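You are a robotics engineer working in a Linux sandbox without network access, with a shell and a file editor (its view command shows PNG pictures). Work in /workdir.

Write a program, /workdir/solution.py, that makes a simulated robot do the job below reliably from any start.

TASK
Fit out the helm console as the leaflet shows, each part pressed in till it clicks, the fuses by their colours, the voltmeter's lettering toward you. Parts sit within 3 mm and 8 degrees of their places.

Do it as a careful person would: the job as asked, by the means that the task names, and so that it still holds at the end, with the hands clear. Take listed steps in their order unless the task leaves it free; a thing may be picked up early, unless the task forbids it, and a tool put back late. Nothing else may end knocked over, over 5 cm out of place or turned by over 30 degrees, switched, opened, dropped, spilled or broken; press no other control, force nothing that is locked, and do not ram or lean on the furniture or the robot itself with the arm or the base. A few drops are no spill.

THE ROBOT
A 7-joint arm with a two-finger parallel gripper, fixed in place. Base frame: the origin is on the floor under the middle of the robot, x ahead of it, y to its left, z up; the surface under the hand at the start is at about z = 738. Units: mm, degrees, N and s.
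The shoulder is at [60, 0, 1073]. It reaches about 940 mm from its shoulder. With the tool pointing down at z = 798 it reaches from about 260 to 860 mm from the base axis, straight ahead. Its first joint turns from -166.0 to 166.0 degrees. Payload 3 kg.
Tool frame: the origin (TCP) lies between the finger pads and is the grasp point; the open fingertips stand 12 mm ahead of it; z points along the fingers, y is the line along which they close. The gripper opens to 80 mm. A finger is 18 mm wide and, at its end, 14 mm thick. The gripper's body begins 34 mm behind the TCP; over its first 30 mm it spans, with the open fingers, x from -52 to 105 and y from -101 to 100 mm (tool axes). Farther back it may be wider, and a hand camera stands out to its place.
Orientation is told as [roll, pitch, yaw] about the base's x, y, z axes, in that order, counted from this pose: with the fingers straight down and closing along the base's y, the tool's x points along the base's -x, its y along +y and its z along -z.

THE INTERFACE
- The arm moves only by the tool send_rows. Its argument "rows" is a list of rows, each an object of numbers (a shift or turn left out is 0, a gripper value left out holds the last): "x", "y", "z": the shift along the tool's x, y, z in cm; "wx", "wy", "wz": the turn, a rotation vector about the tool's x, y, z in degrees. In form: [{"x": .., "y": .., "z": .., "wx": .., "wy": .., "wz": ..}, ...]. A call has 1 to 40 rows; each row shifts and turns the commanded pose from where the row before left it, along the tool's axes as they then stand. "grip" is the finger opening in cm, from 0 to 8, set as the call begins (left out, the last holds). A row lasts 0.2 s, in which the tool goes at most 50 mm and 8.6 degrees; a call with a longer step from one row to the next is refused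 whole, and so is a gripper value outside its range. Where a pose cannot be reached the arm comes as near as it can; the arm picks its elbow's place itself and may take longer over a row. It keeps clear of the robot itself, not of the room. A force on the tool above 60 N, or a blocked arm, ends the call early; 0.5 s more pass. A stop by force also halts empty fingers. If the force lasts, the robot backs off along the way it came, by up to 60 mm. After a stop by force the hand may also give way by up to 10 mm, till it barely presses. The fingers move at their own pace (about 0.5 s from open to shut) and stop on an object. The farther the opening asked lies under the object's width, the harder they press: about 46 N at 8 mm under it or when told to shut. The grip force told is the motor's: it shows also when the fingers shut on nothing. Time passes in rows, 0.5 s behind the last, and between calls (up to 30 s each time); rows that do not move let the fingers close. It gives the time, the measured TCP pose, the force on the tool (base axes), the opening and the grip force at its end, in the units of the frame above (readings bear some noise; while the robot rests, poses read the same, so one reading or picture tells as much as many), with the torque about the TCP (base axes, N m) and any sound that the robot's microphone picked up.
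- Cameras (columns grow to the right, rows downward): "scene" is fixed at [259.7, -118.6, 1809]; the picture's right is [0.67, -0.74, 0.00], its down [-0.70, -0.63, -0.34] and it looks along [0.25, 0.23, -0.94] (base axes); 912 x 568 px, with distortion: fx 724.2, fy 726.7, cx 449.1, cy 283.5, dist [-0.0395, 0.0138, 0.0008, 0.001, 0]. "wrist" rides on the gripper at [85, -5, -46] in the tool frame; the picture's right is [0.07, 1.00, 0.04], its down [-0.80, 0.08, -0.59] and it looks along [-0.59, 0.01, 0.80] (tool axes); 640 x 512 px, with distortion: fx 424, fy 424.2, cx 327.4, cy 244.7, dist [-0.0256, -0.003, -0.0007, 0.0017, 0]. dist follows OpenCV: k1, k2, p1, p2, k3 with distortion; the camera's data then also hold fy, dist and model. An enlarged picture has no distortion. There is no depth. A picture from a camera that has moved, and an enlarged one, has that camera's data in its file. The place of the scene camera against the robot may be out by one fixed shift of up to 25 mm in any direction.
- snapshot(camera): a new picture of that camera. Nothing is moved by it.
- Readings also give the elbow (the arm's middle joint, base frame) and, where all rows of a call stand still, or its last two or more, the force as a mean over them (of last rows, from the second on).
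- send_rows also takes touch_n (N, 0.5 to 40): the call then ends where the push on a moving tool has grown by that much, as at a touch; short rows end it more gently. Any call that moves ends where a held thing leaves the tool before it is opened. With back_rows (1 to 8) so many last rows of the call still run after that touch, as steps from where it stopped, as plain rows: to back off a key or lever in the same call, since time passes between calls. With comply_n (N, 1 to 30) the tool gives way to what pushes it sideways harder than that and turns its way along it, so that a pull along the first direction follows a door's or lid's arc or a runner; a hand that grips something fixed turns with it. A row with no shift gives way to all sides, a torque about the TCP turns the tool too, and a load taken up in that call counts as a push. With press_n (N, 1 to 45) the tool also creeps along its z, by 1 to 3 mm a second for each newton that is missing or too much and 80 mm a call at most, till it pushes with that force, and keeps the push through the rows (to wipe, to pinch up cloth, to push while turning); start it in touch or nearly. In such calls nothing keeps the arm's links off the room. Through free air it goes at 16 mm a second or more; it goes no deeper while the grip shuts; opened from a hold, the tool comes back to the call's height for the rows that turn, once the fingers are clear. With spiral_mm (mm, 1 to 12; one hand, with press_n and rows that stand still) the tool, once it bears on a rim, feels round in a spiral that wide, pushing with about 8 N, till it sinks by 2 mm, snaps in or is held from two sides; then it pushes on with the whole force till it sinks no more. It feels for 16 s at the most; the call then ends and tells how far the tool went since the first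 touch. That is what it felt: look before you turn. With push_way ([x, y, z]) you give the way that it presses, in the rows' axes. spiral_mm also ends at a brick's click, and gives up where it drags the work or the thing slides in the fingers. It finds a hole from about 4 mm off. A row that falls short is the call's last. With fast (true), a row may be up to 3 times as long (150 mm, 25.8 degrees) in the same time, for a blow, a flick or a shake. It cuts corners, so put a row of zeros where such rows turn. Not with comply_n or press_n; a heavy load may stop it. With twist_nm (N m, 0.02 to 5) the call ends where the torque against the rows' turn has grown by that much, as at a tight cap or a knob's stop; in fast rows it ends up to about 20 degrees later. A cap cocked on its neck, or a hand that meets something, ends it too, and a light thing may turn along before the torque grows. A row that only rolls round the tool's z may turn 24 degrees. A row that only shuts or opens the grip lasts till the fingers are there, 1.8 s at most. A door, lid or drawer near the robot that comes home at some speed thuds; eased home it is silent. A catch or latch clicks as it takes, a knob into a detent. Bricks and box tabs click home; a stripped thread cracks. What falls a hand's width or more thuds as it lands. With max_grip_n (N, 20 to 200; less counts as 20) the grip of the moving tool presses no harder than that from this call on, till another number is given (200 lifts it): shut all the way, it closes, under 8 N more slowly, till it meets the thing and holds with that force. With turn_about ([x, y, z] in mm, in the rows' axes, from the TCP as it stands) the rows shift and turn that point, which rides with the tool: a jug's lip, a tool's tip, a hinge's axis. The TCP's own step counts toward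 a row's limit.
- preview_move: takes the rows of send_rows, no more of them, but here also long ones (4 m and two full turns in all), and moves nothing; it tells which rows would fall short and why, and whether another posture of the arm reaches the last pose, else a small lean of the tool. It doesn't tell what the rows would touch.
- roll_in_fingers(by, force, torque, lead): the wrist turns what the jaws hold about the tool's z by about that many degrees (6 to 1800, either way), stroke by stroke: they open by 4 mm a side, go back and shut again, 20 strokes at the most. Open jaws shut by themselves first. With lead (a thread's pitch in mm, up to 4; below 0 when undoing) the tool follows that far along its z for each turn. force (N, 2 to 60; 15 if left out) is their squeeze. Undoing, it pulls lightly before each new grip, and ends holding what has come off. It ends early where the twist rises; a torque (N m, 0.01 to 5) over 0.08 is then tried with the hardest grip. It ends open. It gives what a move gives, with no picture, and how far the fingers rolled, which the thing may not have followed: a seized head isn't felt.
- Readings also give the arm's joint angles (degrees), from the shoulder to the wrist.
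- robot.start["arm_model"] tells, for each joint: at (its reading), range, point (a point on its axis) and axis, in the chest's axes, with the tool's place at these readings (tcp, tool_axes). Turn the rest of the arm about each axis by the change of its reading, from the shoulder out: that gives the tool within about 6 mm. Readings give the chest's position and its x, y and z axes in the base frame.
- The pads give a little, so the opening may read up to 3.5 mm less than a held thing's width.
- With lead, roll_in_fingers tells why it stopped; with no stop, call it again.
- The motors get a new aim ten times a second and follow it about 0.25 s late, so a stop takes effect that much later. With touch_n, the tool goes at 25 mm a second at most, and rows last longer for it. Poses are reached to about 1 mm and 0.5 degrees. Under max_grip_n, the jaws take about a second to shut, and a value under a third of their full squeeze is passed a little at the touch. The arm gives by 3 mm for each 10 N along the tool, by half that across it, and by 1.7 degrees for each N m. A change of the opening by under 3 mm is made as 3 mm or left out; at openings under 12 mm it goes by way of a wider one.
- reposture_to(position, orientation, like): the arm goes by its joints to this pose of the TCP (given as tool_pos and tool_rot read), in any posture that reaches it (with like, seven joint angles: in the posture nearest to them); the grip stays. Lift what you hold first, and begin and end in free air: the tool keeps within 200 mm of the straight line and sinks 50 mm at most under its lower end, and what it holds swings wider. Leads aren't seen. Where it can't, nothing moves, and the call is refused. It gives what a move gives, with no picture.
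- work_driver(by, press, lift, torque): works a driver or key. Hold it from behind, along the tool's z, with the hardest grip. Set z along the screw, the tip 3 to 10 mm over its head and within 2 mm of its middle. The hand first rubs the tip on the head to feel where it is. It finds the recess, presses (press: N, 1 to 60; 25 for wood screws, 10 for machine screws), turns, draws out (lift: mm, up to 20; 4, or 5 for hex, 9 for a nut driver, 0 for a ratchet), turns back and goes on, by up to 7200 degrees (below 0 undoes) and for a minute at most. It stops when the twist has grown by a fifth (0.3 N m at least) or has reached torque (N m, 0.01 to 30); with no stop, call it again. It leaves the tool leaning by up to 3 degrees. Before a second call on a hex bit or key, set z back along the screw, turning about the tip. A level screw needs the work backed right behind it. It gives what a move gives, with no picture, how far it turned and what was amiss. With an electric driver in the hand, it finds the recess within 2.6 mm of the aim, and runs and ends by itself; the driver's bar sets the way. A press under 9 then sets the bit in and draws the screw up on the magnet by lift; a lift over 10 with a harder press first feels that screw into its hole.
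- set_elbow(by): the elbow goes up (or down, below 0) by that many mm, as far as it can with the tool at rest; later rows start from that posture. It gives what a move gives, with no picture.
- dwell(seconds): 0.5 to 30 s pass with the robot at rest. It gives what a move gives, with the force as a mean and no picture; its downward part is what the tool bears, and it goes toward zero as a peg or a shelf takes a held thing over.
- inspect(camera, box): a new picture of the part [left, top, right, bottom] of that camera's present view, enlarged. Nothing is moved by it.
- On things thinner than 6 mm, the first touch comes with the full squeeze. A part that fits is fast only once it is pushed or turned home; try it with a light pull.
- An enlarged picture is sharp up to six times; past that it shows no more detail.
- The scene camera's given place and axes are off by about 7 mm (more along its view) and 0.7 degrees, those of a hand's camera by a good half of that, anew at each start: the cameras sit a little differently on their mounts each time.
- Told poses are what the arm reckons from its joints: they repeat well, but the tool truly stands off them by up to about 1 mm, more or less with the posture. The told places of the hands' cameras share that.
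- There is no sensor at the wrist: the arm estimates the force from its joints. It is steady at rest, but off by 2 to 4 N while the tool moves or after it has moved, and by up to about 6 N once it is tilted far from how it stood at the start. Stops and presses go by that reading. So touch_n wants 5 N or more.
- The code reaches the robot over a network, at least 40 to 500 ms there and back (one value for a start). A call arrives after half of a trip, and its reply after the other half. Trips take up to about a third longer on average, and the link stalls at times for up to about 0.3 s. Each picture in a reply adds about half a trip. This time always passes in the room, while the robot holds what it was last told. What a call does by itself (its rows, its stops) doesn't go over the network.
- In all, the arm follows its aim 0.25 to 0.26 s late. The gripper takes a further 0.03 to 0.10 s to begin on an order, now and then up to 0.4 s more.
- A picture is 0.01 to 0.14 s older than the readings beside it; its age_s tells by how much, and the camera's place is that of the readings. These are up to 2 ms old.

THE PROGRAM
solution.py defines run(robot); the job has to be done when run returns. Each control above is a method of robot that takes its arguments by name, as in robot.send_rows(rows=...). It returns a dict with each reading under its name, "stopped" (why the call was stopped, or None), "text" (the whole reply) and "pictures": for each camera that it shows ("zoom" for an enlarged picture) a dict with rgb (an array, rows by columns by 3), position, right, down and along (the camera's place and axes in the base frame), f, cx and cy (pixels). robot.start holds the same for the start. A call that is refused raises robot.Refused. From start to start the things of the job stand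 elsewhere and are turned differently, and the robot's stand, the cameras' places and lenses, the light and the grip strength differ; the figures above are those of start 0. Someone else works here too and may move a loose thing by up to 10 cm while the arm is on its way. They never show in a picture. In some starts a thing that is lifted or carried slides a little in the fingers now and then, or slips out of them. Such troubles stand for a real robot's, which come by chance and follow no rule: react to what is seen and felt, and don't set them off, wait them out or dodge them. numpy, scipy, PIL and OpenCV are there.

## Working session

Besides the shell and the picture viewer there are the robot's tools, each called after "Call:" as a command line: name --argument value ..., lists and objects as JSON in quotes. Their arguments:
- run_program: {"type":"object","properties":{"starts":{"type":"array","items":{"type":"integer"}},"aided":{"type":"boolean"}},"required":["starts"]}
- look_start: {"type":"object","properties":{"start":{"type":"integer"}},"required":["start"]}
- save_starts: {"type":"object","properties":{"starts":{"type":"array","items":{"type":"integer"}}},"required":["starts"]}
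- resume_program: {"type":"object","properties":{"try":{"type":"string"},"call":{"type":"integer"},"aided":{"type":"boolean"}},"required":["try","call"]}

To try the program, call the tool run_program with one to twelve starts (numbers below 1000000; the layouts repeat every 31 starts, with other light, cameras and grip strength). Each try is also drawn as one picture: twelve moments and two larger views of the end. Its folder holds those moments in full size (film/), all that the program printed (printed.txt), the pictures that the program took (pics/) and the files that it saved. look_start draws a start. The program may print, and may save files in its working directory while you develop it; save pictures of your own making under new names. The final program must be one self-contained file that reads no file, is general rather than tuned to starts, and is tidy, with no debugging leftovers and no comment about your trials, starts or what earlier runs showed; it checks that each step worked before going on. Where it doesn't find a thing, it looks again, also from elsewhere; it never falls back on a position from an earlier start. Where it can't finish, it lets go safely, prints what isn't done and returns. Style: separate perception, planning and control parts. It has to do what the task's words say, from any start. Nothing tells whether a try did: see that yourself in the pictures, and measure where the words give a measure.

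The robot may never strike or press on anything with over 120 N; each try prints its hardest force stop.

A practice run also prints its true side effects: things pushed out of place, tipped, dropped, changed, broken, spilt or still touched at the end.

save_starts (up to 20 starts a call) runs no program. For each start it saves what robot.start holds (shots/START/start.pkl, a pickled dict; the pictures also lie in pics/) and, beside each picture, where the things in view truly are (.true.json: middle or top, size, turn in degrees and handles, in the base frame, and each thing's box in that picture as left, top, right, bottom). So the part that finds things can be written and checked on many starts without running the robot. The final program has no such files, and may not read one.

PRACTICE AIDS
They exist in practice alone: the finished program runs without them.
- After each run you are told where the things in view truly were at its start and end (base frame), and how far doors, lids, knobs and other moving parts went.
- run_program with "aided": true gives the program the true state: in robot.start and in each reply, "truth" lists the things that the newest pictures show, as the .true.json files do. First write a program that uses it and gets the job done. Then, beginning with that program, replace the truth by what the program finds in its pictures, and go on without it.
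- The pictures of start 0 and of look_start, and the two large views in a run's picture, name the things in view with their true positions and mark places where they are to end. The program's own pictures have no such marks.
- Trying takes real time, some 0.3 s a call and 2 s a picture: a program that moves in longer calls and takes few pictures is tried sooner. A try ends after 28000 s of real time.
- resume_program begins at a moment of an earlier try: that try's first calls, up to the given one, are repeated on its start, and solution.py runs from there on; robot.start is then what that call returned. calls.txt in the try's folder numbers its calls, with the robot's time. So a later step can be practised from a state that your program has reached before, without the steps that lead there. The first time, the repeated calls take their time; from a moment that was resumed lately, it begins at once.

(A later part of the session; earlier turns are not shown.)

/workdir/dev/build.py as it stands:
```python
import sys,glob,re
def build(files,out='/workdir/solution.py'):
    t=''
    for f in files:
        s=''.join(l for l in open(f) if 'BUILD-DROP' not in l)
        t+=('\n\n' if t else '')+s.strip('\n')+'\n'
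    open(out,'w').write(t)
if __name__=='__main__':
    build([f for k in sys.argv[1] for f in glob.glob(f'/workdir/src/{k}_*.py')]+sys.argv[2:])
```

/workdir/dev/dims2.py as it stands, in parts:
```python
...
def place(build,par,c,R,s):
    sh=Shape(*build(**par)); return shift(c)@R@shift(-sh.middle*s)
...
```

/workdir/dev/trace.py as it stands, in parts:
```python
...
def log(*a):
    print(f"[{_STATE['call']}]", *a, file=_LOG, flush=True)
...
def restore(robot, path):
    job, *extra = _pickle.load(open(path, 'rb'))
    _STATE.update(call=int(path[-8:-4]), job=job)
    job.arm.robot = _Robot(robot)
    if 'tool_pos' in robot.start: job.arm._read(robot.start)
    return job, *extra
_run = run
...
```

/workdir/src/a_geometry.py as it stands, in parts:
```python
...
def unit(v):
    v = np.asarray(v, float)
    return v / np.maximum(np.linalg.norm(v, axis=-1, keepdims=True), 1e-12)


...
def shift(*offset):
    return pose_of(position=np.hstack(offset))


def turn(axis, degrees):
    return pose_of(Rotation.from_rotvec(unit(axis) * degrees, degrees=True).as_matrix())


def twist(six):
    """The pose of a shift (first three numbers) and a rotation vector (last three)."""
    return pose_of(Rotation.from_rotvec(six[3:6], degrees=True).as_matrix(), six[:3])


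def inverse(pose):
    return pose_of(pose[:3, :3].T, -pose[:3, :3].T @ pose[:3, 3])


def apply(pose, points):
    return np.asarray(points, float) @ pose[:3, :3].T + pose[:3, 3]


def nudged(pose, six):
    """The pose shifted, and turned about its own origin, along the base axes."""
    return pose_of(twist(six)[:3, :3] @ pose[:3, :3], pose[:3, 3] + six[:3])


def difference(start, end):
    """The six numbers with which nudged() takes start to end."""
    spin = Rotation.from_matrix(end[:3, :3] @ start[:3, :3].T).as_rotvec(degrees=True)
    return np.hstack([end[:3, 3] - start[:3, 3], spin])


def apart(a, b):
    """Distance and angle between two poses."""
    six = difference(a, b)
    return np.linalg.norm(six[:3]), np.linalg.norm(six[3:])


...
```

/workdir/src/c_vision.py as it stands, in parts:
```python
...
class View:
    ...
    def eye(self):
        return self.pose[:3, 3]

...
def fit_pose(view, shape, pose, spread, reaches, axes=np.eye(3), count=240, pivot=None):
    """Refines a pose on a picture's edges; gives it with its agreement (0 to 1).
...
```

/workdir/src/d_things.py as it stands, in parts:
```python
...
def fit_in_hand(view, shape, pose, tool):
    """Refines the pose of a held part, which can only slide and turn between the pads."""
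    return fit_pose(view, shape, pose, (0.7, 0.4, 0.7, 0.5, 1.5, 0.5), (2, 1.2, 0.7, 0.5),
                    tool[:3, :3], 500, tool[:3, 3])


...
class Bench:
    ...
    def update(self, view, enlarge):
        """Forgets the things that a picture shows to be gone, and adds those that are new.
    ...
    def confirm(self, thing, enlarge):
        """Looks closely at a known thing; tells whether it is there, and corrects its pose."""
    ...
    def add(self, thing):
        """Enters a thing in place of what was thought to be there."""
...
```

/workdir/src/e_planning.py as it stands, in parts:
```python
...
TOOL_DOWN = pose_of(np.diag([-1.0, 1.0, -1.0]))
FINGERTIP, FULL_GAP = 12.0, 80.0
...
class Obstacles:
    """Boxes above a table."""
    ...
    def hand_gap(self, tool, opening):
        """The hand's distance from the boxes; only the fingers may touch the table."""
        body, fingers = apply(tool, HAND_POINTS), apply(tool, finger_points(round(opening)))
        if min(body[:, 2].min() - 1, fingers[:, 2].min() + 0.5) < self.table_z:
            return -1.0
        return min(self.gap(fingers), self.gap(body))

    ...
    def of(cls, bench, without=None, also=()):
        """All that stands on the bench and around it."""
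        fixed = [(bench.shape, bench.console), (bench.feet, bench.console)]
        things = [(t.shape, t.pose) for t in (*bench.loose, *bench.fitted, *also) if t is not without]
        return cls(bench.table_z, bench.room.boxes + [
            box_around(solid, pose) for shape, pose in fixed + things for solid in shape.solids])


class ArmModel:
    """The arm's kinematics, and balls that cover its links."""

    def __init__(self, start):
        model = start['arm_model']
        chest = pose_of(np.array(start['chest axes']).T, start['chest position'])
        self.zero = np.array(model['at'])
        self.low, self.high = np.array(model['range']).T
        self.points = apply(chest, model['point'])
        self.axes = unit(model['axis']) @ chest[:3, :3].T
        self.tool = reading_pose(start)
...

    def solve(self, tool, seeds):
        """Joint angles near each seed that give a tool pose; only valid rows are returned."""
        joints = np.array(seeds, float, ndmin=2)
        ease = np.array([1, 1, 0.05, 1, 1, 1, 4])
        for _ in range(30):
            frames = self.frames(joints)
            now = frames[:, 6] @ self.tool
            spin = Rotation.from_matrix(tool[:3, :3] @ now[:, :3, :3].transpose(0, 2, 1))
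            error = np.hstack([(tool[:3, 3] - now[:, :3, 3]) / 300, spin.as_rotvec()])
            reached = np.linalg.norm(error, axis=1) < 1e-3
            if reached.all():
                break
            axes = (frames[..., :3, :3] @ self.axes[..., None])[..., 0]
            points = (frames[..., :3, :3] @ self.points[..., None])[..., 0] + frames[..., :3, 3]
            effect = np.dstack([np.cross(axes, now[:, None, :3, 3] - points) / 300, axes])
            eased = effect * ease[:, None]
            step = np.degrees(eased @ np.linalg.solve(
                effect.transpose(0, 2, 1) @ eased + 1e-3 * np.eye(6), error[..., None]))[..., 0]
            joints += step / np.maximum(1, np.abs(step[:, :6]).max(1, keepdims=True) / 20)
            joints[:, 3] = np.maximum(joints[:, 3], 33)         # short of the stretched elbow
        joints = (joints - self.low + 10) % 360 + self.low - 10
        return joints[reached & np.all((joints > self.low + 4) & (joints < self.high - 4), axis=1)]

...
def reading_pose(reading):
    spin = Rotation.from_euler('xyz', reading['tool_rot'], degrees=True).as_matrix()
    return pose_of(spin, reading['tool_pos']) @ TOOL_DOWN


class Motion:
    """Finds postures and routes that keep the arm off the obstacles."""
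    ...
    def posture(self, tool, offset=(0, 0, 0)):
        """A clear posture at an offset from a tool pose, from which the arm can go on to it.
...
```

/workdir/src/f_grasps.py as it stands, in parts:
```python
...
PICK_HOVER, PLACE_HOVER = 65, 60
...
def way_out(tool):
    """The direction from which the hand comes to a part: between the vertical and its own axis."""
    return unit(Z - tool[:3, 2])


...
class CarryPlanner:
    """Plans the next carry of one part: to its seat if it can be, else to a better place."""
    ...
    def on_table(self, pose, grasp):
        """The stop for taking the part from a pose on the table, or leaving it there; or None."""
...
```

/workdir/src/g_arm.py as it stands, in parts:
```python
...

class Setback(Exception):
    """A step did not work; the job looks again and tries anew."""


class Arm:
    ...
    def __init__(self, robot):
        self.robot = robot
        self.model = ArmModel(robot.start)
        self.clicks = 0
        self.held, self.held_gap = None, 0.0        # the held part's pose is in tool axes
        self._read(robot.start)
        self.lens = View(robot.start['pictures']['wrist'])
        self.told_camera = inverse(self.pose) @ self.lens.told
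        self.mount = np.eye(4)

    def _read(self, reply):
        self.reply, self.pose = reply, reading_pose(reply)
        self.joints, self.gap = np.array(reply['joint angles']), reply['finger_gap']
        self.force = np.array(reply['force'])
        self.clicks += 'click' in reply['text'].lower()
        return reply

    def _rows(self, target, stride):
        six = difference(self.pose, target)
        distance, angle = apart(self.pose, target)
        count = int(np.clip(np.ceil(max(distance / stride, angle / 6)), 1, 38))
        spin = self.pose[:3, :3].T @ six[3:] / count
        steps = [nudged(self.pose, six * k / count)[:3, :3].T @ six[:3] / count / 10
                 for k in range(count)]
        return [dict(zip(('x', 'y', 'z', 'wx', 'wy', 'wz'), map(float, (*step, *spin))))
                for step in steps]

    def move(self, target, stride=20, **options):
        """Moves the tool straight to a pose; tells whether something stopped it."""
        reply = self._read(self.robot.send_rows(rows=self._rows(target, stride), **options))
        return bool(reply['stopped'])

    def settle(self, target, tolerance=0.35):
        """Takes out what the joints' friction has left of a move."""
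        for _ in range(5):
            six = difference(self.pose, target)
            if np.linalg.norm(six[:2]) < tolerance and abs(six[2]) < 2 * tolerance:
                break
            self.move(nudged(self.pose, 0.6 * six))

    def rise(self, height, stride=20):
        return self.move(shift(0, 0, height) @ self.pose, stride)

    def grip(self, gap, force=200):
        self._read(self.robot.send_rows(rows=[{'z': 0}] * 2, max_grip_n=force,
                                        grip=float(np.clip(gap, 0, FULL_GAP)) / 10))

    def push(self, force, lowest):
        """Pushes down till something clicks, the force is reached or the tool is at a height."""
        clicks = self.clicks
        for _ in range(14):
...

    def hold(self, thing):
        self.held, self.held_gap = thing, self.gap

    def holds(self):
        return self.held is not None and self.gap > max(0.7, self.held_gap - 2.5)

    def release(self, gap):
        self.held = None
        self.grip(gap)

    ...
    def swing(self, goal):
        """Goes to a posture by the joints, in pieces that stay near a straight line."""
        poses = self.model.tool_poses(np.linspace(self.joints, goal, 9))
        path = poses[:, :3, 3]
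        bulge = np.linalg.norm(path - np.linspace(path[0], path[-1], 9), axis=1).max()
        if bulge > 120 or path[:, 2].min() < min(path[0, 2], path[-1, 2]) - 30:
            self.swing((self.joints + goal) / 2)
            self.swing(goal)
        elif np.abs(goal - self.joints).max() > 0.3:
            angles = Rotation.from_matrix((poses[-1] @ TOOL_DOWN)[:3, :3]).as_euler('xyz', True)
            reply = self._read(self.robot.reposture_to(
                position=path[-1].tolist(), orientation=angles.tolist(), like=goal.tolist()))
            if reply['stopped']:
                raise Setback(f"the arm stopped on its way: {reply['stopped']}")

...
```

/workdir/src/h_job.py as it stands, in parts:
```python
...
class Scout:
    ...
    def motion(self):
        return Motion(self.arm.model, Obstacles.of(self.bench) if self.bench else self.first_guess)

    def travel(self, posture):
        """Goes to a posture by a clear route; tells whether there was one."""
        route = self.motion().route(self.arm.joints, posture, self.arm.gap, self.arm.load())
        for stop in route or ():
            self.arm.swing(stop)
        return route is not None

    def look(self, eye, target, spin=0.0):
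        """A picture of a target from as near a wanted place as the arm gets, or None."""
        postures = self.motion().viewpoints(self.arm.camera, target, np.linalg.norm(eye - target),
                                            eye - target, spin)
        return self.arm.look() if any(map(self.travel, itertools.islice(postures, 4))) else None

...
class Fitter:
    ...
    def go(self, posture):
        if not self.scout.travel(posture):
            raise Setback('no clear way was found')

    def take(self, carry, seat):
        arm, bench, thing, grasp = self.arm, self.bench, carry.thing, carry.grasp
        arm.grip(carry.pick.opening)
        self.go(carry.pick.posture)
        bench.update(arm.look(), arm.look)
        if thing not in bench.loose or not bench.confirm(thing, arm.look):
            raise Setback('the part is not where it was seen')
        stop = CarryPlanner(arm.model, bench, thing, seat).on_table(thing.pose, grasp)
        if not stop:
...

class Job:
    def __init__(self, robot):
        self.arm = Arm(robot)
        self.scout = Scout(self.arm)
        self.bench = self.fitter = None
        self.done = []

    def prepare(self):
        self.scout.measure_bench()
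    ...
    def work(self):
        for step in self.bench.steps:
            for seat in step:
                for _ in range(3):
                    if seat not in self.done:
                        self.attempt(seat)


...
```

```bash
cd /workdir && python3 - <<'EOF'
s=open('src/g_arm.py').read()
a=s.index("    def _read(self"); b=s.index("    def hold(self")
s=s[:a]+'''    def _read(self, reply):
        self.reply, self.pose = reply, reading_pose(reply)
        self.joints, self.gap = np.array(reply['joint angles']), reply['finger_gap']
        self.force = np.array(reply['force'])
        self.clicks += any(sound in str(reply.get('heard')) for sound in ('click', 'snap'))
        return reply

    def move(self, target, stride=20, **options):
        """Moves the commanded pose straight to a target; tells whether it got there."""
        six, (distance, angle) = difference(self.aim, target), apart(self.aim, target)
        count = int(np.clip(np.ceil(max(distance / stride, angle / 6)), 1, 40))
        rows = []
        for k in range(count):
            axes = nudged(self.aim, six * k / count)[:3, :3]
            row = np.hstack([six[:3] @ axes / 10, six[3:] @ axes]) / count
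            rows.append(dict(zip(('x', 'y', 'z', 'wx', 'wy', 'wz'), row.tolist())))
        stopped = self._read(self.robot.send_rows(rows=rows, **options))['stopped']
        if not stopped:
            self.aim = target
        elif "row's line" in stopped:
            got = difference(self.aim, self.pose)[:3] @ unit(six[:3])
            self.aim = nudged(self.aim, six * got / max(distance, 0.1))
        else:
            self.aim = self.pose
        return not stopped

    def glide(self, target, way=Z, stages=(24, 12, 5, 0)):
        """Comes to a pose from a direction, taking out the joints' lag stage by stage.

        Tells whether it got there without a touch.
        """
        lag = np.zeros(6)
        for back in stages:
            wanted = shift(back * way) @ target
            if not self.move(nudged(wanted, lag), 2 + back / 2, touch_n=7):
                return False
            lag += GAIN * difference(self.pose, wanted)
        return True

    def rise(self, height, stride=20, **options):
        return self.move(shift(0, 0, height) @ self.aim, stride, **options)

    def grip(self, gap, force=200):
        self._read(self.robot.send_rows(rows=[{'z': 0}] * 2, max_grip_n=force,
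                                        grip=float(np.clip(gap, 0, FULL_GAP)) / 10))

    def push(self, force, lowest):
        """Pushes straight down till something clicks, the force is reached or the tool is at a
        height, and eases off again; tells whether it clicked.

        The aim is led aside by as much as the arm will bend, so that the push stays straight.
        """
        clicks, start, give = self.clicks, self.aim, self.model.give(self.joints, Z)
        offset, bias = start[2, 3] - self.pose[2, 3], np.clip(self.force[2], -3, 3)

        def aim(load):
            return nudged(shift(0, 0, self.pose[2, 3] + offset - start[2, 3]) @ start, -load * give)

        load = 0.0
        while self.clicks == clicks and load < force and self.pose[2, 3] > lowest:
            load = min(force, max(load + 2, self.force[2] - bias + STEP))
            if not self.move(aim(load), 0.8):
                break
        self.move(aim(0), 1.5)
        return self.clicks > clicks

'''+s[b:]
s=s.replace("        self._read(robot.start)\n","        self._read(robot.start)\n        self.aim = self.pose                        # the commanded pose\n")
s=s.replace("""            if reply['stopped']:
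                raise""","""            self.aim = self.pose if reply['stopped'] else poses[-1]
            if reply['stopped']:
                raise""")
s=s.replace("class Setback","GAIN, STEP = 0.8, 5\n\n\nclass Setback")
open('src/g_arm.py','w').write(s)
s=open('src/e_planning.py').read()
s=s.replace('''            axes = (frames[..., :3, :3] @ self.axes[..., None])[..., 0]
            points = (frames[..., :3, :3] @ self.points[..., None])[..., 0] + frames[..., :3, 3]
            effect = np.dstack([np.cross(axes, now[:, None, :3, 3] - points) / 300, axes])
''','''            effect = self.effects(frames) / (300, 300, 300, 1, 1, 1)
''')
s=s.replace('''    def solve(self, tool, seeds):''','''    def effects(self, frames):
        """The tool's shift and turn for a radian of each joint: (rows, 7, 6)."""
        axes = (frames[..., :3, :3] @ self.axes[..., None])[..., 0]
        points = (frames[..., :3, :3] @ self.points[..., None])[..., 0] + frames[..., :3, 3]
        return np.dstack([np.cross(axes, (frames[:, 6:] @ self.tool)[..., :3, 3] - points), axes])

    def give(self, joints, way):
        """How the tool shifts and turns for each newton that pushes it along a way."""
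        frames = self.frames(joints)
        effects, axes = self.effects(frames)[0], (frames[0, 6] @ self.tool)[:3, :3]
        six = (effects[:, :3] @ way * self.JOINT_GIVE) @ effects
        return np.hstack([six[:3] + axes @ (way @ axes * self.TOOL_GIVE), np.degrees(six[3:])])

    def solve(self, tool, seeds):''')
s=s.replace('''    """The arm's kinematics, and balls that cover its links."""
''','''    """The arm's kinematics and springiness, and balls that cover its links."""

    JOINT_GIVE = np.array([0.45] * 4 + [1.7] * 3) * 1e-6      # radians per N mm
    TOOL_GIVE = np.array([0.17, 0.17, 0.32])                  # mm per N
''')
open('src/e_planning.py','w').write(s)
t=open('dev/trace.py').read()
t=t.replace("    return job, *extra","    if not hasattr(job.arm, 'aim'): job.arm.aim = job.arm.pose\n    return job, *extra")
open('dev/trace.py','w').write(t)
EOF
cat > /tmp/exp.py <<'EOF'
def run(robot):
    job, = restore(robot, '/workdir/runs/014_start3/ck0060.pkl')
    arm, b = job.arm, job.bench
    rng = np.random.default_rng(0)
    for gain in (0.6, 1.0):
      for at, yaw, lean in (((-40, -30, 0), 90, 0), ((-40, 60, 0), 0, 35), ((-40, 60, 0), 180, 35), ((80, -30, 0), 0, 0), ((-40, -30, 0), 90, 40)) * 2:
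        tool = b.console @ shift(at + rng.normal(0, 10, 3)) @ shift(0, 0, 90) @ turn(Z, yaw) @ turn(Y, lean) @ TOOL_DOWN
        found = job.scout.motion().posture(tool, 50 * Z)
        if not found: continue
        job.scout.travel(found[0])
        lag, out = np.zeros(6), []
        for back in (30, 20, 12, 6, 3, 0, -3):
            wanted = shift(back * Z) @ tool
            arm.move(nudged(wanted, lag), 2 + max(back, 0) / 2, touch_n=7)
            e = difference(arm.pose, wanted); lag += gain * e * (back > 0)
            out.append(str(e[:2]))
        log('GLIDE', gain, yaw, lean, *out, e[2:], lag)
EOF
python3 dev/build.py abcdefgh dev/trace.py /tmp/exp.py
```

```text
(no output)
```

Call:
resume_program --try "014_start3" --call 60

```text
start 3: the program ran to its end; ended at 254 s after 160 calls; force stops 0; side effects: none; picture: runs/016_start3/film.png
truly, at the start (base frame, mm): lamp rocker middle [689.0, 454.0, 743.0], turned -47.0 degrees; lamp rocker middle [381.0, 273.0, 743.0], turned -98.0 degrees; lamp rocker middle [639.0, 329.0, 743.0], turned -122.0 degrees; horn rocker middle [333.0, 455.0, 743.0], turned -176.0 degrees; voltmeter middle [416.0, -222.0, 746.0], turned 132.0 degrees; power outlet barrel middle [627.0, 191.0, 751.0], turned -150.0 degrees; main switch grip middle [589.0, 489.0, 747.0], turned 82.0 degrees; cube relay middle [479.0, 365.0, 745.0], turned 90.0 degrees; cube relay middle [396.0, 356.0, 745.0], turned 13.0 degrees; terminal boot middle [534.0, 391.0, 741.0], turned 104.0 degrees; terminal boot middle [446.0, -115.0, 741.0], turned 78.0 degrees; blade fuse middle [317.0, -218.0, 734.0], turned -78.0 degrees; blade fuse middle [489.0, -103.0, 734.0], turned -146.0 degrees; blade fuse middle [569.0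, -280.0, 734.0], turned 77.0 degrees; blade fuse middle [496.0, -201.0, 746.0], turned 88.0 degrees; blade fuse middle [361.0, -234.0, 734.0], turned 118.0 degrees
truly, at the end (base frame, mm): lamp rocker middle [689.0, 454.0, 743.0], turned -47.0 degrees; lamp rocker middle [381.0, 273.0, 743.0], turned -98.0 degrees; voltmeter middle [416.0, -222.0, 746.0], turned 132.0 degrees; main switch grip middle [589.0, 489.0, 747.0], turned 82.0 degrees; terminal boot middle [446.0, -115.0, 741.0], turned 78.0 degrees; blade fuse middle [317.0, -218.0, 734.0], turned -78.0 degrees; blade fuse middle [489.0, -103.0, 734.0], turned -146.0 degrees; blade fuse middle [569.0, -280.0, 734.0], turned 77.0 degrees; blade fuse middle [496.0, -201.0, 746.0], turned 88.0 degrees; blade fuse middle [361.0, -234.0, 734.0], turned 118.0 degrees; fuse cover middle [683.0, -293.0, 745.0], turned 128.0 degrees; leaflet middle [811.0, 24.0, 864.0], turned -90.0 degrees; spare fuse block middle [495.0, -230.0, 737.0], turned -92.0 degrees; drain bung middle [470.0, 531.0, 741.0], turned 18.0 degrees
```

```bash
cd /workdir/dev && ./lg 016 | grep "GLIDE\|touch "
```

```text
[68] GLIDE 0.6 90 0 [-0.1 -0.3] [0.3 -0.2] [-0. 0.5] [-0.3 0.2] [-0.3 0.4] [-0.3 0.1] [0.1 -0.] [0.2 0.1 -0. 0.2] [-0.3 0.3 0. 0. 0. -0.1]
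[76] GLIDE 0.6 0 35 [-0.5 0.] [-0.3 -0.1] [-0.2 0.] [0.1 -0.6] [0.8 0.1] [0.3 0.1] [0.3 0.2] [0.1 0. 0.3 0.] [-0.1 -0.3 -0.2 -0. 0.1 -0.1]
[84] GLIDE 0.6 180 35 [0. -0.] [0.1 -0.2] [-0.6 0.4] [-0.3 0.5] [-0.2 0.6] [0.3 -0.4] [0.2 -0.3] [-0.1 -0.5 -0.2 -0.] [-0.5 0.7 0. 0.2 0.3 -0.2]
[92] GLIDE 0.6 0 0 [0. -0.] [-0.5 0.2] [0. -0.5] [0. 0.4] [0.1 -0.5] [-0.7 0.5] [-0.4 0.3] [0.4 0. 0.1 -0.1] [-0.2 -0.3 -0.1 0. -0. 0.]
[100] GLIDE 0.6 90 40 [-0.2 -0.1] [0.3 0.1] [-0.5 -0.2] [-0.5 -0.1] [0.5 0.4] [0.3 0.3] [0.1 0.3] [-0. -0.2 0.3 0.1] [-0.1 -0.1 -0.2 0.1 0. 0.2]
[108] GLIDE 0.6 90 0 [-0.6 0.] [0.2 0.2] [-0.4 -0.1] [0.3 -0.7] [0.5 0.] [0.2 0.] [0.1 -0.2] [-0.2 0.1 0.2 -0.] [-0.1 -0.3 0.2 -0. 0.1 -0.]
[116] GLIDE 0.6 0 35 [-0. -0.3] [0.5 -0.2] [-0.6 0.3] [-0.6 0.4] [-0. -0.6] [0.2 0.7] [0.1 0.4] [0.4 0. -0. 0.1] [-0.5 -0.2 -0.3 0.2 -0. -0.]
[124] GLIDE 0.6 180 35 [-0.2 0.1] [-0.2 0.1] [-0. 0.1] [-0.1 -0.3] [0.8 0.3] [-0.1 -0.3] [0.1 -0.4] [-0.9 -0.1 -0. -0.3] [0. 0.1 0.4 0.2 0.1 0.2]
[132] GLIDE 0.6 0 0 [-0.3 0.3] [0.2 -0.6] [-0.5 0.1] [-0.3 0.3] [0.3 -0.7] [0.6 1.] [0.5 1.] [0.2 0. -0. -0.] [-0.4 -0.4 -0.1 0. -0. -0.1]
[140] GLIDE 0.6 90 40 [0.2 -0.2] [-0.1 -0.4] [-0. -0.4] [-0.3 0.4] [-0.2 0.2] [0.1 -0.1] [0.3 0.] [0.1 0. 0.2 0.2] [-0.4 -0.1 0.2 0. -0. 0.1]
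[148] GLIDE 1.0 90 0 [-0.2 -0.7] [-0.1 0.5] [-0.3 0.6] [0.1 -0.1] [0.2 0.2] [-0.3 -0.3] [-0.3 -0.3] [-0.3 0.2 0.2 0.1] [-0.2 0.6 -0.1 -0.1 0. 0.2]
[156] GLIDE 1.0 0 35 [0.4 0.] [-0.2 -0.3] [-0.1 -0.1] [0.1 0.1] [0.1 0.] [-0.1 0.1] [-0. -0.1] [0.4 -0.1 0.1 -0.1] [0.1 -0.2 -0.5 -0. 0. -0.1]
[164] GLIDE 1.0 180 35 [-0. 0.3] [-0.2 0.3] [0.3 -0.5] [-0. -0.4] [-0. -0.2] [-0. 0.] [-0.1 -0.2] [0.7 0. -0.1 -0.1] [-0. -0.3 -0.2 0.3 0. -0.1]
[172] GLIDE 1.0 0 0 [-0.6 -0.1] [0.3 0.6] [-0. -0.4] [-0.3 -0.2] [0.6 0.3] [0.1 -0.2] [0.2 -0.5] [-1.4 0.2 -0. 0.3] [-0.2 0.2 0.7 -0. 0. -0.1]
[180] GLIDE 1.0 90 40 [-0.4 -0.3] [0.3 0.4] [-0. 0.3] [-0.4 -0.6] [0.2 -0.1] [0.3 -0.3] [0.1 0.] [-0.1 -0.3 -0.2 0.] [-0.5 -0.2 -0. 0.1 0.2 -0.1]
[188] GLIDE 1.0 90 0 [-0.4 0.4] [0.3 -0.7] [-0.4 0.7] [0.3 -0.1] [0.3 -0.] [-0.5 0.5] [-0.4 0.5] [0.5 0.4 -0. 0.1] [0.2 0.1 -0.3 -0.2 0.1 -0.]
[196] GLIDE 1.0 0 35 [-0.5 -0.4] [0.4 0.1] [-0.3 -0.4] [0.2 0.2] [0.5 0.3] [-0.3 -0.5] [-0.7 0.1] [-0.3 0. -0. -0.1] [0.3 -0.1 -0.2 -0. -0.2 -0.1]
[204] GLIDE 1.0 180 35 [-0.5 -0.4] [0.2 0.3] [-0.1 0.4] [-0.6 -0.2] [0. -0.1] [-0.2 0.1] [0. 0.] [0.5 0. -0. 0.2] [-0.9 0.1 -0.3 0.2 -0.2 -0.1]
[212] GLIDE 1.0 0 0 [-0.1 0.3] [-0.4 -0.5] [0.7 0.1] [-0.8 0.4] [0.1 -0.2] [-0. -0.3] [-0. -0.3] [0.3 0.1 -0.1 0.2] [-0.5 0.1 0. -0. 0. 0.1]
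[220] GLIDE 1.0 90 40 [-0.2 0.2] [0.2 -0.1] [0.2 0.] [-0.2 0.2] [-0.4 0.1] [0.3 -0.6] [0.2 -1.1] [0.3 0. -0.3 0.1] [-0.5 0.5 -0.1 0.1 0.2 -0.]
```

```bash
cd /workdir && python3 - <<'EOF'
s=open('src/g_arm.py').read()
a=s.index("    def glide("); b=s.index("    def rise(")
s=s[:a]+s[b:]
s=s.replace("GAIN, STEP = 0.8, 5","STEP = 5")
open('src/g_arm.py','w').write(s)
s=open('src/h_job.py').read()
a=s.index("    def take(self"); b=s.index("class Job:")
s=s[:a]+'''    def back_out(self):
        self.arm.move(shift(PICK_HOVER * way_out(self.arm.aim)) @ self.arm.aim)

    def take(self, carry, seat):
        arm, bench, thing, grasp = self.arm, self.bench, carry.thing, carry.grasp
        arm.grip(carry.pick.opening)
        self.go(carry.pick.posture)
        bench.update(arm.look(), arm.look)
        if thing not in bench.loose or not bench.confirm(thing, arm.look):
            raise Setback('the part is not where it was seen')
        stop = CarryPlanner(arm.model, bench, thing, seat).on_table(thing.pose, grasp)
        if not stop:
            raise Setback('there is no room for the hand')
        arm.grip(stop.opening)
        tool, pose = thing.pose @ grasp.tool, thing.pose
        near = shift(0, 0, 3 * grasp.on_table) @ tool
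        if arm.move(shift(25 * way_out(tool)) @ near, 5, touch_n=8):
            arm.move(near, 3, touch_n=7)
        if apart(arm.pose, near)[0] > 2.5:
            self.back_out()
            raise Setback('the fingers met something')
        if not bench.confirm(thing, arm.look) or apart(thing.pose, pose)[0] > 3:
            self.back_out()
            raise Setback('the part has moved')
        if grasp.on_table:
            arm.rise(-10, 1, touch_n=6)
            pose = shift(0, 0, arm.pose[2, 3] - tool[2, 3]) @ pose
        arm.grip(0)
        if not -4 < arm.gap - grasp.width < 1.5:
            arm.grip(stop.opening)
            self.back_out()
            raise Setback('the grasp missed')
        error = difference(np.eye(4), inverse(arm.pose) @ pose @ grasp.tool) * (1, 0, 1, 0, 1, 0)
        bench.loose.remove(thing)
        arm.hold(replace(thing, pose=twist(error) @ inverse(grasp.tool), holder=None))
        self.check_hold()
        arm.rise(10, 5)
        arm.move(shift(PICK_HOVER * way_out(tool)) @ tool)

    def check_hold(self):
        """Sees how the part lies in the fingers now."""
        arm, held = self.arm, self.arm.held
        if not arm.holds():
            raise Setback('the part slipped out of the fingers')
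        view = arm.look(apply(arm.pose, held.middle), held.shape.radius + 3, past_load=False)
        pose, agreement = fit_in_hand(view, held.shape, arm.pose @ held.pose, arm.pose)
        if agreement > 0.4:
            held.pose = inverse(arm.pose) @ pose

    def set_down(self, carry):
        arm, bench, held, pose = self.arm, self.bench, self.arm.held, carry.place.pose
        self.go(carry.place.posture)
        bench.update(arm.look(), arm.look)
        self.check_hold()
        tool = pose @ inverse(held.pose)
        arm.move(shift(0, 0, 10) @ tool)
        arm.move(shift(0, 0, -6) @ tool, 1.5, touch_n=6)
        bench.add(replace(held, pose=pose))
        arm.release(carry.place.opening)
        self.back_out()

    def sight_console(self):
        """The console's pose as the camera sees it from here, which cancels the arm's error."""
        view, bench = self.arm.look(), self.bench
        view.blockers += [(thing.shape, thing.pose) for thing in bench.fitted]
        pose, agreement = fit_pose(view, bench.shape, bench.console, (1, 1, 0.7, 0.1, 0.1, 0.2),
                                   (2.5, 1.5, 1, 0.7), count=1500, pivot=self.arm.pose[:3, 3])
        return pose if agreement > 0.4 else bench.console

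    def insert(self, carry, seat):
        """Sets the held part into its seat; tells whether it clicked."""
        arm, bench, held, kind = self.arm, self.bench, self.arm.held, seat.kind
        self.go(carry.place.posture)
        home = self.sight_console() @ inverse(bench.console) @ carry.place.pose
        self.check_hold()
        tool, clicks, proud = home @ inverse(held.pose), arm.clicks, carry.place.proud
        log('HOME', tool[:3, 3], 'entry', round(kind.entry, 1))
        arm.move(shift(0, 0, kind.entry + 8) @ tool)
        arm.move(shift(0, 0, proud - 1) @ tool, 1.5, touch_n=7)
        if arm.clicks == clicks:
            arm.push(15 if proud else 48, tool[2, 3] + proud - 2.5)
        bench.fitted.append(replace(held, pose=carry.place.pose))
        arm.release(carry.place.opening)
        self.back_out()
        arm.look(home[:3, 3], kind.shape.radius + 12)
        return arm.clicks > clicks

    def press(self, thing):
        """Presses a part home from straight above; tells whether it clicked.

        A part that cannot stand by itself is taken by its sides, which sets it upright; the
        others are pressed with the shut fingertips.
        """
        arm, bench, kind = self.arm, self.bench, thing.kind
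        obstacles = Obstacles.of(bench, thing)
        motion, height = Motion(arm.model, obstacles), kind.shape.high[2]
        opening, level = (0, height) if kind.stands else (2 * kind.shape.high[1] + 22, 0.35 * height)
        tools = [thing.pose @ shift(0, 0, level + FINGERTIP) @ turn(Z, yaw) @ TOOL_DOWN
                 for yaw in range(0, 360, 180 if opening else 90)]
        options = [(found[1] + np.abs(found[0] - arm.joints).max() / 200, found[0], tool)
                   for tool in tools if obstacles.hand_gap(tool, opening) > 2
                   and (found := motion.posture(tool, PLACE_HOVER * Z))]
        if not options:
            raise Setback('there is no room to press')
        _, posture, tool = min(options, key=lambda option: option[0])
        arm.grip(opening)
        self.go(posture)
        tool, clicks = self.sight_console() @ inverse(bench.console) @ tool, arm.clicks
        log('HOME', tool[:3, 3], 'entry', round(kind.entry, 1))
        arm.look(thing.middle, thing.shape.radius + 12)
        arm.move(shift(0, 0, kind.entry + height - level + 6) @ tool)
        if opening:
            arm.move(shift(0, 0, 0.85 * kind.entry) @ tool, 2, touch_n=7)
            arm.grip(0, 20)
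            arm.grip(0)
        arm.move(shift(0, 0, -2) @ tool, 1.5, touch_n=7)
        if arm.clicks == clicks:
            arm.push(52, tool[2, 3] - 3)
        if opening:
            arm.grip(opening)
        self.back_out()
        arm.look(thing.middle, thing.shape.radius + 12)
        return arm.clicks > clicks


'''+s[b:]
open('src/h_job.py','w').write(s)
EOF
cat > dev/rs <<'EOF'
#!/bin/bash
# rs run call : build a solution that resumes the job from a checkpoint
f=$(ls /workdir/runs/$1*/ck$(printf %04d $2).pkl)
cat > /tmp/exp.py <<EOT
def run(robot):
    job, *extra = restore(robot, '$f')
    job.work()
    log('cpu', _time.process_time())
EOT
cd /workdir; python3 dev/build.py abcdefghi dev/trace.py /tmp/exp.py
EOF
chmod +x dev/rs; dev/rs 014 60
```

```text
(no output)
```

Call:
resume_program --try "014_start3" --call 60

```text
start 3: the program ran to its end; ended at 928 s after 634 calls; force stops 0; side effects: none; picture: runs/017_start3/film.png
truly, at the start (base frame, mm): lamp rocker middle [689.0, 454.0, 743.0], turned -47.0 degrees; lamp rocker middle [381.0, 273.0, 743.0], turned -98.0 degrees; lamp rocker middle [639.0, 329.0, 743.0], turned -122.0 degrees; horn rocker middle [333.0, 455.0, 743.0], turned -176.0 degrees; voltmeter middle [416.0, -222.0, 746.0], turned 132.0 degrees; power outlet barrel middle [627.0, 191.0, 751.0], turned -150.0 degrees; main switch grip middle [589.0, 489.0, 747.0], turned 82.0 degrees; cube relay middle [479.0, 365.0, 745.0], turned 90.0 degrees; cube relay middle [396.0, 356.0, 745.0], turned 13.0 degrees; terminal boot middle [534.0, 391.0, 741.0], turned 104.0 degrees; terminal boot middle [446.0, -115.0, 741.0], turned 78.0 degrees; blade fuse middle [317.0, -218.0, 734.0], turned -78.0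 degrees; blade fuse middle [489.0, -103.0, 734.0], turned -146.0 degrees; blade fuse middle [569.0, -280.0, 734.0], turned 77.0 degrees; blade fuse middle [496.0, -201.0, 746.0], turned 88.0 degrees; blade fuse middle [361.0, -234.0, 734.0], turned 118.0 degrees
truly, at the end (base frame, mm): lamp rocker middle [443.0, 171.0, 766.0], turned 92.0 degrees; lamp rocker middle [444.0, 127.0, 766.0], turned -88.0 degrees; lamp rocker middle [446.0, 82.0, 766.0], turned 92.0 degrees; horn rocker middle [448.0, 37.0, 766.0], turned -88.0 degrees; voltmeter middle [501.0, 161.0, 767.0], turned -88.0 degrees; power outlet barrel middle [450.0, -25.0, 765.0], turned -5.0 degrees; main switch grip middle [499.0, 85.0, 788.0], turned -88.0 degrees; cube relay middle [566.0, -32.0, 789.0], turned -88.0 degrees; cube relay middle [564.0, 19.0, 789.0], turned -88.0 degrees; terminal boot middle [534.0, 392.0, 741.0], turned 103.0 degrees; terminal boot middle [445.0, -114.0, 741.0], turned 78.0 degrees; blade fuse middle [318.0, -309.0, 734.0], turned -120.0 degrees; blade fuse middle [558.0, 171.0, 785.0], turned 92.0 degrees; blade fuse middle [346.0, 200.0, 734.0], turned -122.0 degrees; fuse cover middle [560.0, 124.0, 787.0], turned 92.0 degrees; spare fuse block middle [495.0, -230.0, 737.0], turned -92.0 degrees
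truly, parts that move: white box left front ear turns from 90 (shut) to 0 (open) degrees: -0 at the start, -0 to -0 on the way, -0 at the end
green fuse the arm stopped on its way: the held thing left the tool; the commanded pose is now the measured one
no plan green fuse
yellow fuse the part has moved
blue fuse there is no room for the hand
blue fuse no clear way was found
red boot the grasp missed
red boot the grasp missed
red boot the grasp missed
black boot the grasp missed
black boot the grasp missed
black boot the grasp missed
```

```bash
cd /workdir/dev; ./lg 017 | grep -v "send\|repo\|BEGIN\|END take\|END set" | cut -c1-170
```

```text
[60] PLAN green fuse [299.9 -151.8 -36.6] up [-1. -0. 0.] (False, 'w', 18, 'lean', 3, 3, 'cost', ([2.2, 0.2, 0.3]), 'proud', 0.0) 2.0 s
[64] CONFIRM fuse True [-0.2 0.4 0. 0. -0. 0.2]
[68] CONFIRM fuse True [0.2 0.3 0. 0. -0. 0.4]
[71] INHAND [-0.3 0.6 -0.1 0. -1.6 -0.2] origin [0.2 0.8 0.1] 0.97
[78] INHAND [0. 0.3 0.2 0.2 0.1 -0.] origin [0.2 0. -0.2] 0.98
[80] ADD green fuse [-527. -198. -36.7] 1.8 [-1. 0. 0.]
[82] PLAN green fuse [-527. -198. -36.7] up [-1. 0. 0.] (True, 'w', 18, 'lean', 52, 35, 'cost', ([3. , 0.2, 2.6]), 'proud', 2.8) 0.3 s
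[87] CONFIRM fuse True [-0.5 0.7 -0. -0. 0. -0.3]
[91] CONFIRM fuse True [0. 0. -0. 0. 0. -0.2]
[94] INHAND [1.2 0.5 -0.8 -0. 1.1 -0.1] origin [0.3 -0.5 1.6] 0.98
[97] SETBACK the arm stopped on its way: the held thing left the tool; the commanded pose is now the measured one
[100] PLAN red fuse [281.9 -194.4 -36.6] up [-1. 0. 0.] (False, 'w', 18, 'lean', 10, 10, 'cost', ([0.3, 0.2, 0.]), 'proud', 0.0) 2.6 s
[105] CONFIRM fuse True [-1.1 -0. 0. 0. 0. -0.]
[109] CONFIRM fuse True [-0.1 0.7 0. 0. -0. -0.6]
[112] INHAND [0. -0.3 -0.4 -0.1 1.6 0.] origin [0.3 -0.4 0.5] 0.8
[119] INHAND [0.3 0.6 -0.2 -0.1 -0.2 0.2] origin [0.3 -0.7 0.1] 0.87
[121] ADD red fuse [-527. -198. -36.7] 1.74 [-1. 0. 0.]
[123] PLAN red fuse [-527. -198. -36.7] up [-1. 0. 0.] (True, 'w', 18, 'lean', 52, 35, 'cost', ([3. , 0.2, 2.6]), 'proud', 2.8) 0.2 s
[127] CONFIRM fuse True [-0.9 0.6 -0. 0. 0. -0.1]
[131] CONFIRM fuse True [-0.3 -0.1 -0. 0. 0. -0.1]
[134] INHAND [-0.6 0.3 0.1 -0.2 -0.6 -0.] origin [-0.4 -0.3 -0.7] 0.95
[138] CONSOLE [-0.5 -0.1 -0.1]
[139] INHAND [0.7 -0. -0.8 0.1 0.3 -0.1] origin [0.1 -1.1 0.1] 0.92
[139] HOME [562.1 89. 795.8] entry 6.3
[149] END insert False
[152] CONSOLE [-0.6 0.2 0.1]
[152] HOME [561.3 101.1 799.2] entry 6.3
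[169] END press True
[169] PLAN yellow fuse [352.7 55. -36.6] up [-1. -0. 0.] (False, 'w', 18, 'lean', 0, 0, 'cost', ([0., 0., 0.]), 'proud', 0.0) 1.7 s
[173] CONFIRM fuse True [-0.8 -0.8 0. -0. 0. 0.4]
[177] CONFIRM fuse False [0. 0. 0. 0. 0. 0.]
[178] SETBACK the part has moved
[182] CONFIRM fuse False [0. 0. 0. 0. 0. 0.]
[183] ADD yellow fuse [257.4 70.8 -36.7] 1.8 [-1. -0. 0.]
[183] PLAN yellow fuse [257.4 70.8 -36.7] up [-1. -0. 0.] (False, 'w', 18, 'lean', 0, 0, 'cost', ([0., 0., 0.]), 'proud', 0.0) 1.7 s
[187] CONFIRM fuse True [-0.6 -0.6 0. 0. -0. 0.2]
[191] CONFIRM fuse True [-0.3 -0.6 0. -0. 0. -0.1]
[194] INHAND [0. -0. -0.7 0.1 -0.4 -0.2] origin [-0.1 -0. 0.7] 0.98
[199] INHAND [0. 0.3 -0.2 0. 0.1 -0.] origin [-0.1 0.2 0.2] 1.0
[201] ADD yellow fuse [373. -198. -36.7] 1.8 [-1. 0. 0.]
[203] PLAN yellow fuse [373. -198. -36.7] up [-1. 0. 0.] (True, 'w', 18, 'lean', 52, 35, 'cost', ([3. , 0. , 2.6]), 'proud', 2.8) 0.3 s
[207] CONFIRM fuse True [1.1 0.6 0. 0. -0. 0.6]
[211] CONFIRM fuse True [-0.1 0.1 0. 0. -0. 0.2]
[214] INHAND [0.2 0.5 0.1 -0. -0.6 -0.2] origin [-0.2 0.4 -0.1] 0.94
[219] CONSOLE [-0.9 -0.2 -0.]
[220] INHAND [0.8 -0.2 -0.6 0.4 0.7 -0.1] origin [0.4 -1.1 -0.1] 0.92
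[220] HOME [560.7 112.6 797.] entry 6.3
[231] END insert False
[234] CONSOLE [-0.6 0.2 -0.]
[234] HOME [560.5 124.4 799.1] entry 6.3
[250] END press True
[250] PLAN blue fuse [173.2 -18.4 -36.7] up [-1. -0. 0.] (False, 'w', 18, 'lean', 0, 0, 'cost', ([0. , 2.1, 0.]), 'proud', 0.0) 1.7 s
[254] CONFIRM fuse True [-0.3 0.7 0. 0. -0. 0.1]
[254] SETBACK there is no room for the hand
[257] PLAN blue fuse [172.5 -18.7 -36.7] up [-1. -0. 0.] (False, 'w', 18, 'lean', 10, 10, 'cost', ([0.3, 1.7, 0.7]), 'proud', 0.0) 1.6 s
[261] CONFIRM fuse True [0. -0.3 0. 0. -0. -0.]
[265] CONFIRM fuse True [-0. 0.1 0. 0. -0. -0.]
[268] INHAND [-0.1 0.1 -0.5 0.1 0.9 -0.] origin [-0.2 -0. 0.6] 0.87
[273] INHAND [0.4 -0.1 -0.6 0.1 -1.3 -0.1] origin [-0. -0.2 0.4] 0.95
[275] ADD blue fuse [373. -198. -36.7] 1.73 [-1. 0. 0.]
[277] PLAN blue fuse [373. -198. -36.7] up [-1. 0. 0.] (True, 'w', 18, 'lean', 10, 77, 'cost', ([0.8, 0.4, 4.8]), 'proud', 2.4) 0.2 s
[278] SETBACK no clear way was found
[281] PLAN red fuse [271.9 -15.3 -24.1] up [0. 0. 1.] (True, 'w', 18, 'lean', 0, 0, 'cost', ([0., 2., 0.]), 'proud', 0.0) 0.7 s
[285] CONFIRM fuse True [-0.9 0.1 0. -0. -0. 0.]
[289] CONFIRM fuse True [-0. -0.4 0. -0. -0. 0.2]
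[291] INHAND [0.1 0.1 0.4 -0. -1.8 -0.] origin [-0.1 0.3 -0.4] 0.49
[295] CONSOLE [-0.6 0.4 -0.]
[296] INHAND [0.2 -0.2 -0.4 0.1 0.2 -0.] origin [0.2 -0.2 0.4] 0.88
[296] HOME [558.6 171.9 796.6] entry 6.3
[311] END insert True
[311] PLAN clear cover [370. 168.6 -25.3] up [0. 0. 1.] (True, 'w', 34, 'lean', 0, 0, 'cost', ([0., 0., 0.]), 'proud', 0.0) 0.1 s
[316] CONFIRM cover True [-0.6 -0.3 -0. -0. -0. 0.]
[320] CONFIRM cover True [-0.1 -0.2 0. 0. 0. -0.]
[322] INHAND [0.2 0.2 -0.5 0.2 -0.4 -0.2] origin [-0.1 -0.1 0.5] 0.95
[327] CONSOLE [-0.4 0.5 -0.1]
[328] INHAND [-0.6 -0.2 0.9 -0.1 -0.3 0.2] origin [0.2 0.7 -0.8] 0.86
[328] HOME [560.5 124.3 796.3] entry 9.5
[337] END insert True
[337] PLAN black relay [-289.3 -95.5 -25.4] up [-1. 0. -0.] (True, 'w', 27, 'lean', 28, 62, 'cost', ([0.8, 1. , 2.6]), 'proud', 0.0) 0.8 s
[343] ADD green fuse [-134.9 -152.1 -36.7] 1.9 [-1. 0. 0.]
[344] CONFIRM relay True [-0.6 -0.8 0. 0. -0. 0.]
[348] CONFIRM relay True [-0.3 -0. -0. 0. 0. -0.]
[350] INHAND [-0.4 0.1 0. 0.3 -0.3 0.1] origin [-0.3 -0.1 -0.2] 0.93
[355] CONSOLE [-0.9 -0.6 0.]
[356] INHAND [-0.5 0.3 0.2 0.1 -0.2 -0.1] origin [-0.3 0.4 0.4] 0.94
[356] HOME [564.6 14.6 798.6] entry 10.3
[369] END insert True
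[369] PLAN black relay [-294.7 -12.8 -25.4] up [-1. -0. 0.] (True, 'w', 27, 'lean', 20, 70, 'cost', ([0.5, 0.1, 3.1]), 'proud', 0.0) 1.0 s
[375] CONFIRM relay True [-0.3 0.1 0. 0. 0. 0.2]
[379] CONFIRM relay True [1.6 -0.3 0. -0. -0. -4.9]
[381] INHAND [0.2 -0. -0.4 0.2 -0.1 -0.1] origin [0.1 -0.3 0.3] 0.99
[388] CONSOLE [-0.1 -1. -0.5]
[389] INHAND [0.8 0.4 -0.3 -0.1 -0.2 0.1] origin [0.4 -0.1 0.8] 0.98
[389] HOME [566.3 -35.1 798.1] entry 10.3
[405] END insert True
[405] PLAN red switch grip [-414.8 101.9 -23.4] up [-0. -0. 1.] (True, 'w', 10, 'lean', 0, 0, 'cost', ([0., 0., 0.]), 'proud', 0.0) 0.1 s
[410] CONFIRM switch grip True [0.5 -0.5 0. -0. -0. 0.1]
[414] CONFIRM switch grip True [-0.4 0.3 -0. -0. -0. -0.1]
[416] INHAND [0.4 0.4 -0. 0.3 -0.1 0.] origin [-0.3 0.3 0.] 0.93
[420] CONSOLE [-1. 0.1 -0.5]
[421] INHAND [-0.3 -0.6 0.2 0.3 0.3 -0.3] origin [-0.2 0.7 -0.2] 0.91
[421] HOME [498.5 85.1 801.4] entry 10.9
[432] END insert True
[432] PLAN black voltmeter [289.4 -95.9 -24.5] up [-0. -0. 1.] (True, 'w', 30, 'lean', 0, 0, 'cost', ([0., 0., 0.]), 'proud', 0.0) 0.1 s
[436] CONFIRM voltmeter True [-0.5 -0.5 -0. 0. 0. -0.]
[440] CONFIRM voltmeter True [0. -0.1 -0. 0. 0. 0.]
[442] INHAND [-0.2 0.2 -0.1 -0. -0.2 0.1] origin [0.3 -0.1 0.1] 0.79
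[447] CONSOLE [-0.6 -0. 0.1]
[448] INHAND [0.3 -0. 0.3 -0.1 0.4 -0.1] origin [0. -0.4 -0.3] 0.82
[448] HOME [501.7 161.4 784.9] entry 18.5
[462] END insert True
[462] PLAN red boot [-319. 43.9 -29.3] up [-0. 0. 1.] (True, 'w', 20, 'lean', 0, 0, 'cost', ([0., 0., 0.]), 'proud', 0.0) 0.2 s
[466] CONFIRM boot True [0.3 -0.4 0. -0. 0. -1.9]
[470] CONFIRM boot True [0.5 0.1 0. -0. -0. 0.3]
[473] SETBACK the grasp missed
[476] PLAN red boot [-318.6 44.6 -29.2] up [-0. 0. 1.] (True, 'w', 20, 'lean', 0, 0, 'cost', ([0., 0., 0.]), 'proud', 0.0) 0.2 s
[480] CONFIRM boot True [-0.4 0.5 0. 0. 0. 0.6]
[484] CONFIRM boot True [0.3 -0.1 0. 0. -0. -0.2]
[487] SETBACK the grasp missed
[490] PLAN red boot [-319.1 44.6 -29.2] up [-0. 0. 1.] (True, 'w', 20, 'lean', 0, 0, 'cost', ([0., 0., 0.]), 'proud', 0.0) 0.2 s
[494] CONFIRM boot True [-0.2 0.3 0. 0. 0. -0.2]
[498] CONFIRM boot True [0.1 -0.1 0. -0. -0. -3.9]
[501] SETBACK the grasp missed
[504] PLAN black boot [183.9 -62.1 -29.1] up [0. -0. 1.] (True, 'w', 20, 'lean', 0, 0, 'cost', ([0., 0., 0.]), 'proud', 0.0) 0.4 s
[509] CONFIRM boot True [-0.7 0.7 0. -0. -0. -0.3]
[513] CONFIRM boot True [0.3 0.2 0. -0. -0. -2.5]
[516] SETBACK the grasp missed
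[519] PLAN black boot [183. -62.5 -29.1] up [0. -0. 1.] (True, 'w', 20, 'lean', 0, 0, 'cost', ([0., 0., 0.]), 'proud', 0.0) 0.8 s
[523] CONFIRM boot True [-0.9 0.1 0. -0. -0. 2.4]
[527] CONFIRM boot True [-0.3 0.4 0. -0. -0. 1.8]
[530] SETBACK the grasp missed
[533] PLAN black boot [182.5 -63.7 -29.1] up [0. -0. 1.] (True, 'w', 20, 'lean', 0, 0, 'cost', ([0., 0., 0.]), 'proud', 0.0) 0.6 s
[537] CONFIRM boot True [0.8 -0.4 0. -0. -0. -0.8]
[541] CONFIRM boot True [-0.2 -0.2 0. 0. -0. -1.1]
[544] SETBACK the grasp missed
[547] PLAN black rocker [-376.1 200.5 -27.9] up [1. -0. 0.1] (True, 'w', 39, 'lean', 28, 57, 'cost', ([1.4, 0.1, 2.8]), 'proud', 0.0) 0.4 s
[553] CONFIRM rocker True [-1. 0.3 0. 0. 0. 0.3]
[557] CONFIRM rocker True [-0. -0. 0. 0. 0. -0.1]
[559] INHAND [0.5 0.1 -0.9 -0.1 -1.1 0.2] origin [-0.2 -0.1 0.7] 0.83
[564] CONSOLE [-0.7 0. 0.]
[565] INHAND [-0.3 0.1 0. -0.1 -0. 0.1] origin [0.1 -0.2 0.2] 0.78
[565] HOME [442.3 175.3 788.5] entry 24.3
[574] END insert True
[574] PLAN black rocker [-206.4 -113.2 -27.8] up [1. 0. 0.1] (True, 'w', 39, 'lean', 49, 36, 'cost', ([2.3, 0. , 1.4]), 'proud', 0.0) 1.0 s
[578] CONFIRM rocker True [-0.7 -0.5 0. -0. 0. -0.]
[582] CONFIRM rocker True [-0.3 -0.1 0. -0. 0. -0.]
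[584] INHAND [0.2 0.3 -0.1 0.3 0.7 -0.2] origin [-0.1 -0.1 0.4] 0.65
[589] CONSOLE [-0.8 -0.8 0.3]
[590] INHAND [0.7 0.2 -1. 0.2 -1.8 -0.1] origin [-0.2 -0.6 0.5] 0.73
[590] HOME [444.9 123.3 789.9] entry 24.3
[602] END insert True
[602] PLAN black rocker [-251.9 145.6 -27.9] up [1. 0. 0.1] (False, 'w', 39, 'lean', 20, 65, 'cost', ([1. , 0.3, 0.]), 'proud', 0.0) 5.3 s
[606] CONFIRM rocker True [-0.3 0.3 0. 0. -0. -0.]
[610] CONFIRM rocker True [0. -0.3 -0. 0. -0. -0.1]
[612] INHAND [-0.7 0.3 0. 0. 1.5 -0.1] origin [0. -0.6 -0.2] 0.9
[618] INHAND [0.5 -0.2 0.2 -0. -1.1 -0.] origin [-0.1 -0.2 0.3] 0.57
[620] ADD black rocker [-277. -73. -19.7] 1.51 [0. 0. 1.]
[622] PLAN black rocker [-277. -73. -19.7] up [0. 0. 1.] (True, 'w', 19, 'lean', 0, 0, 'cost', ([0.1, 0. , 0.]), 'proud', 0.0) 0.3 s
[626] CONFIRM rocker True [-0.6 0.6 0. 0. 0. 0.]
[630] CONFIRM rocker True [0.9 0.1 0. -0. 0. -0.5]
[632] INHAND [-0.1 -0.4 -0.3 0.3 0.5 -0.2] origin [0.5 -0.1 0.3] 0.72
[637] CONSOLE [-0.7 -0. 0.]
[638] INHAND [1.1 0. -0.5 -0.2 -0.6 0.1] origin [0.9 -0. 0.4] 0.81
[638] HOME [444.4 81.8 786.5] entry 24.3
[643] END insert True
[643] PLAN red rocker [-390.4 -155.7 -27.8] up [1. -0. 0.1] (True, 'w', 39, 'lean', 34, 51, 'cost', ([1.7, 0. , 2.]), 'proud', 0.0) 0.7 s
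[647] CONFIRM rocker True [-0. -0.3 0. 0. -0. 1.8]
[651] CONFIRM rocker True [-0. -0.3 0. 0. -0. -0.]
[653] INHAND [0.2 0. -0.5 0.3 -0.1 -0.2] origin [0.4 0. 0.3] 0.84
[658] CONSOLE [-0.1 -0.9 0.]
[659] INHAND [-0. 0.4 -0.3 -0.1 1.3 -0.] origin [0.4 0.2 0.3] 0.82
[659] HOME [447.9 33. 788.2] entry 24.3
[667] END insert True
[667] PLAN black outlet [-115.6 129.2 -19.5] up [0. 0. 1.] (True, 'w', 31, 'lean', 0, 0, 'cost', ([0., 0., 0.]), 'proud', 0.0) 0.2 s
[672] CONFIRM outlet True [0.1 -0.6 -0. -0. -0. 2.4]
[676] CONFIRM outlet True [0. 0.2 -0. 0. -0. 1.6]
[678] INHAND [-0.1 0.1 0.1 -0.1 -0.4 0.] origin [0.2 0.2 -0.1] 0.32
[684] CONSOLE [-0.7 -0.2 -0.2]
[685] INHAND [-0.1 0.5 0.1 -0. 0.2 -0.] origin [-0.3 -0.4 -0.1] 0.83
[685] HOME [450.4 -24.6 787.4] entry 25.3
[694] END insert True
[694] cpu 49.977942935
```

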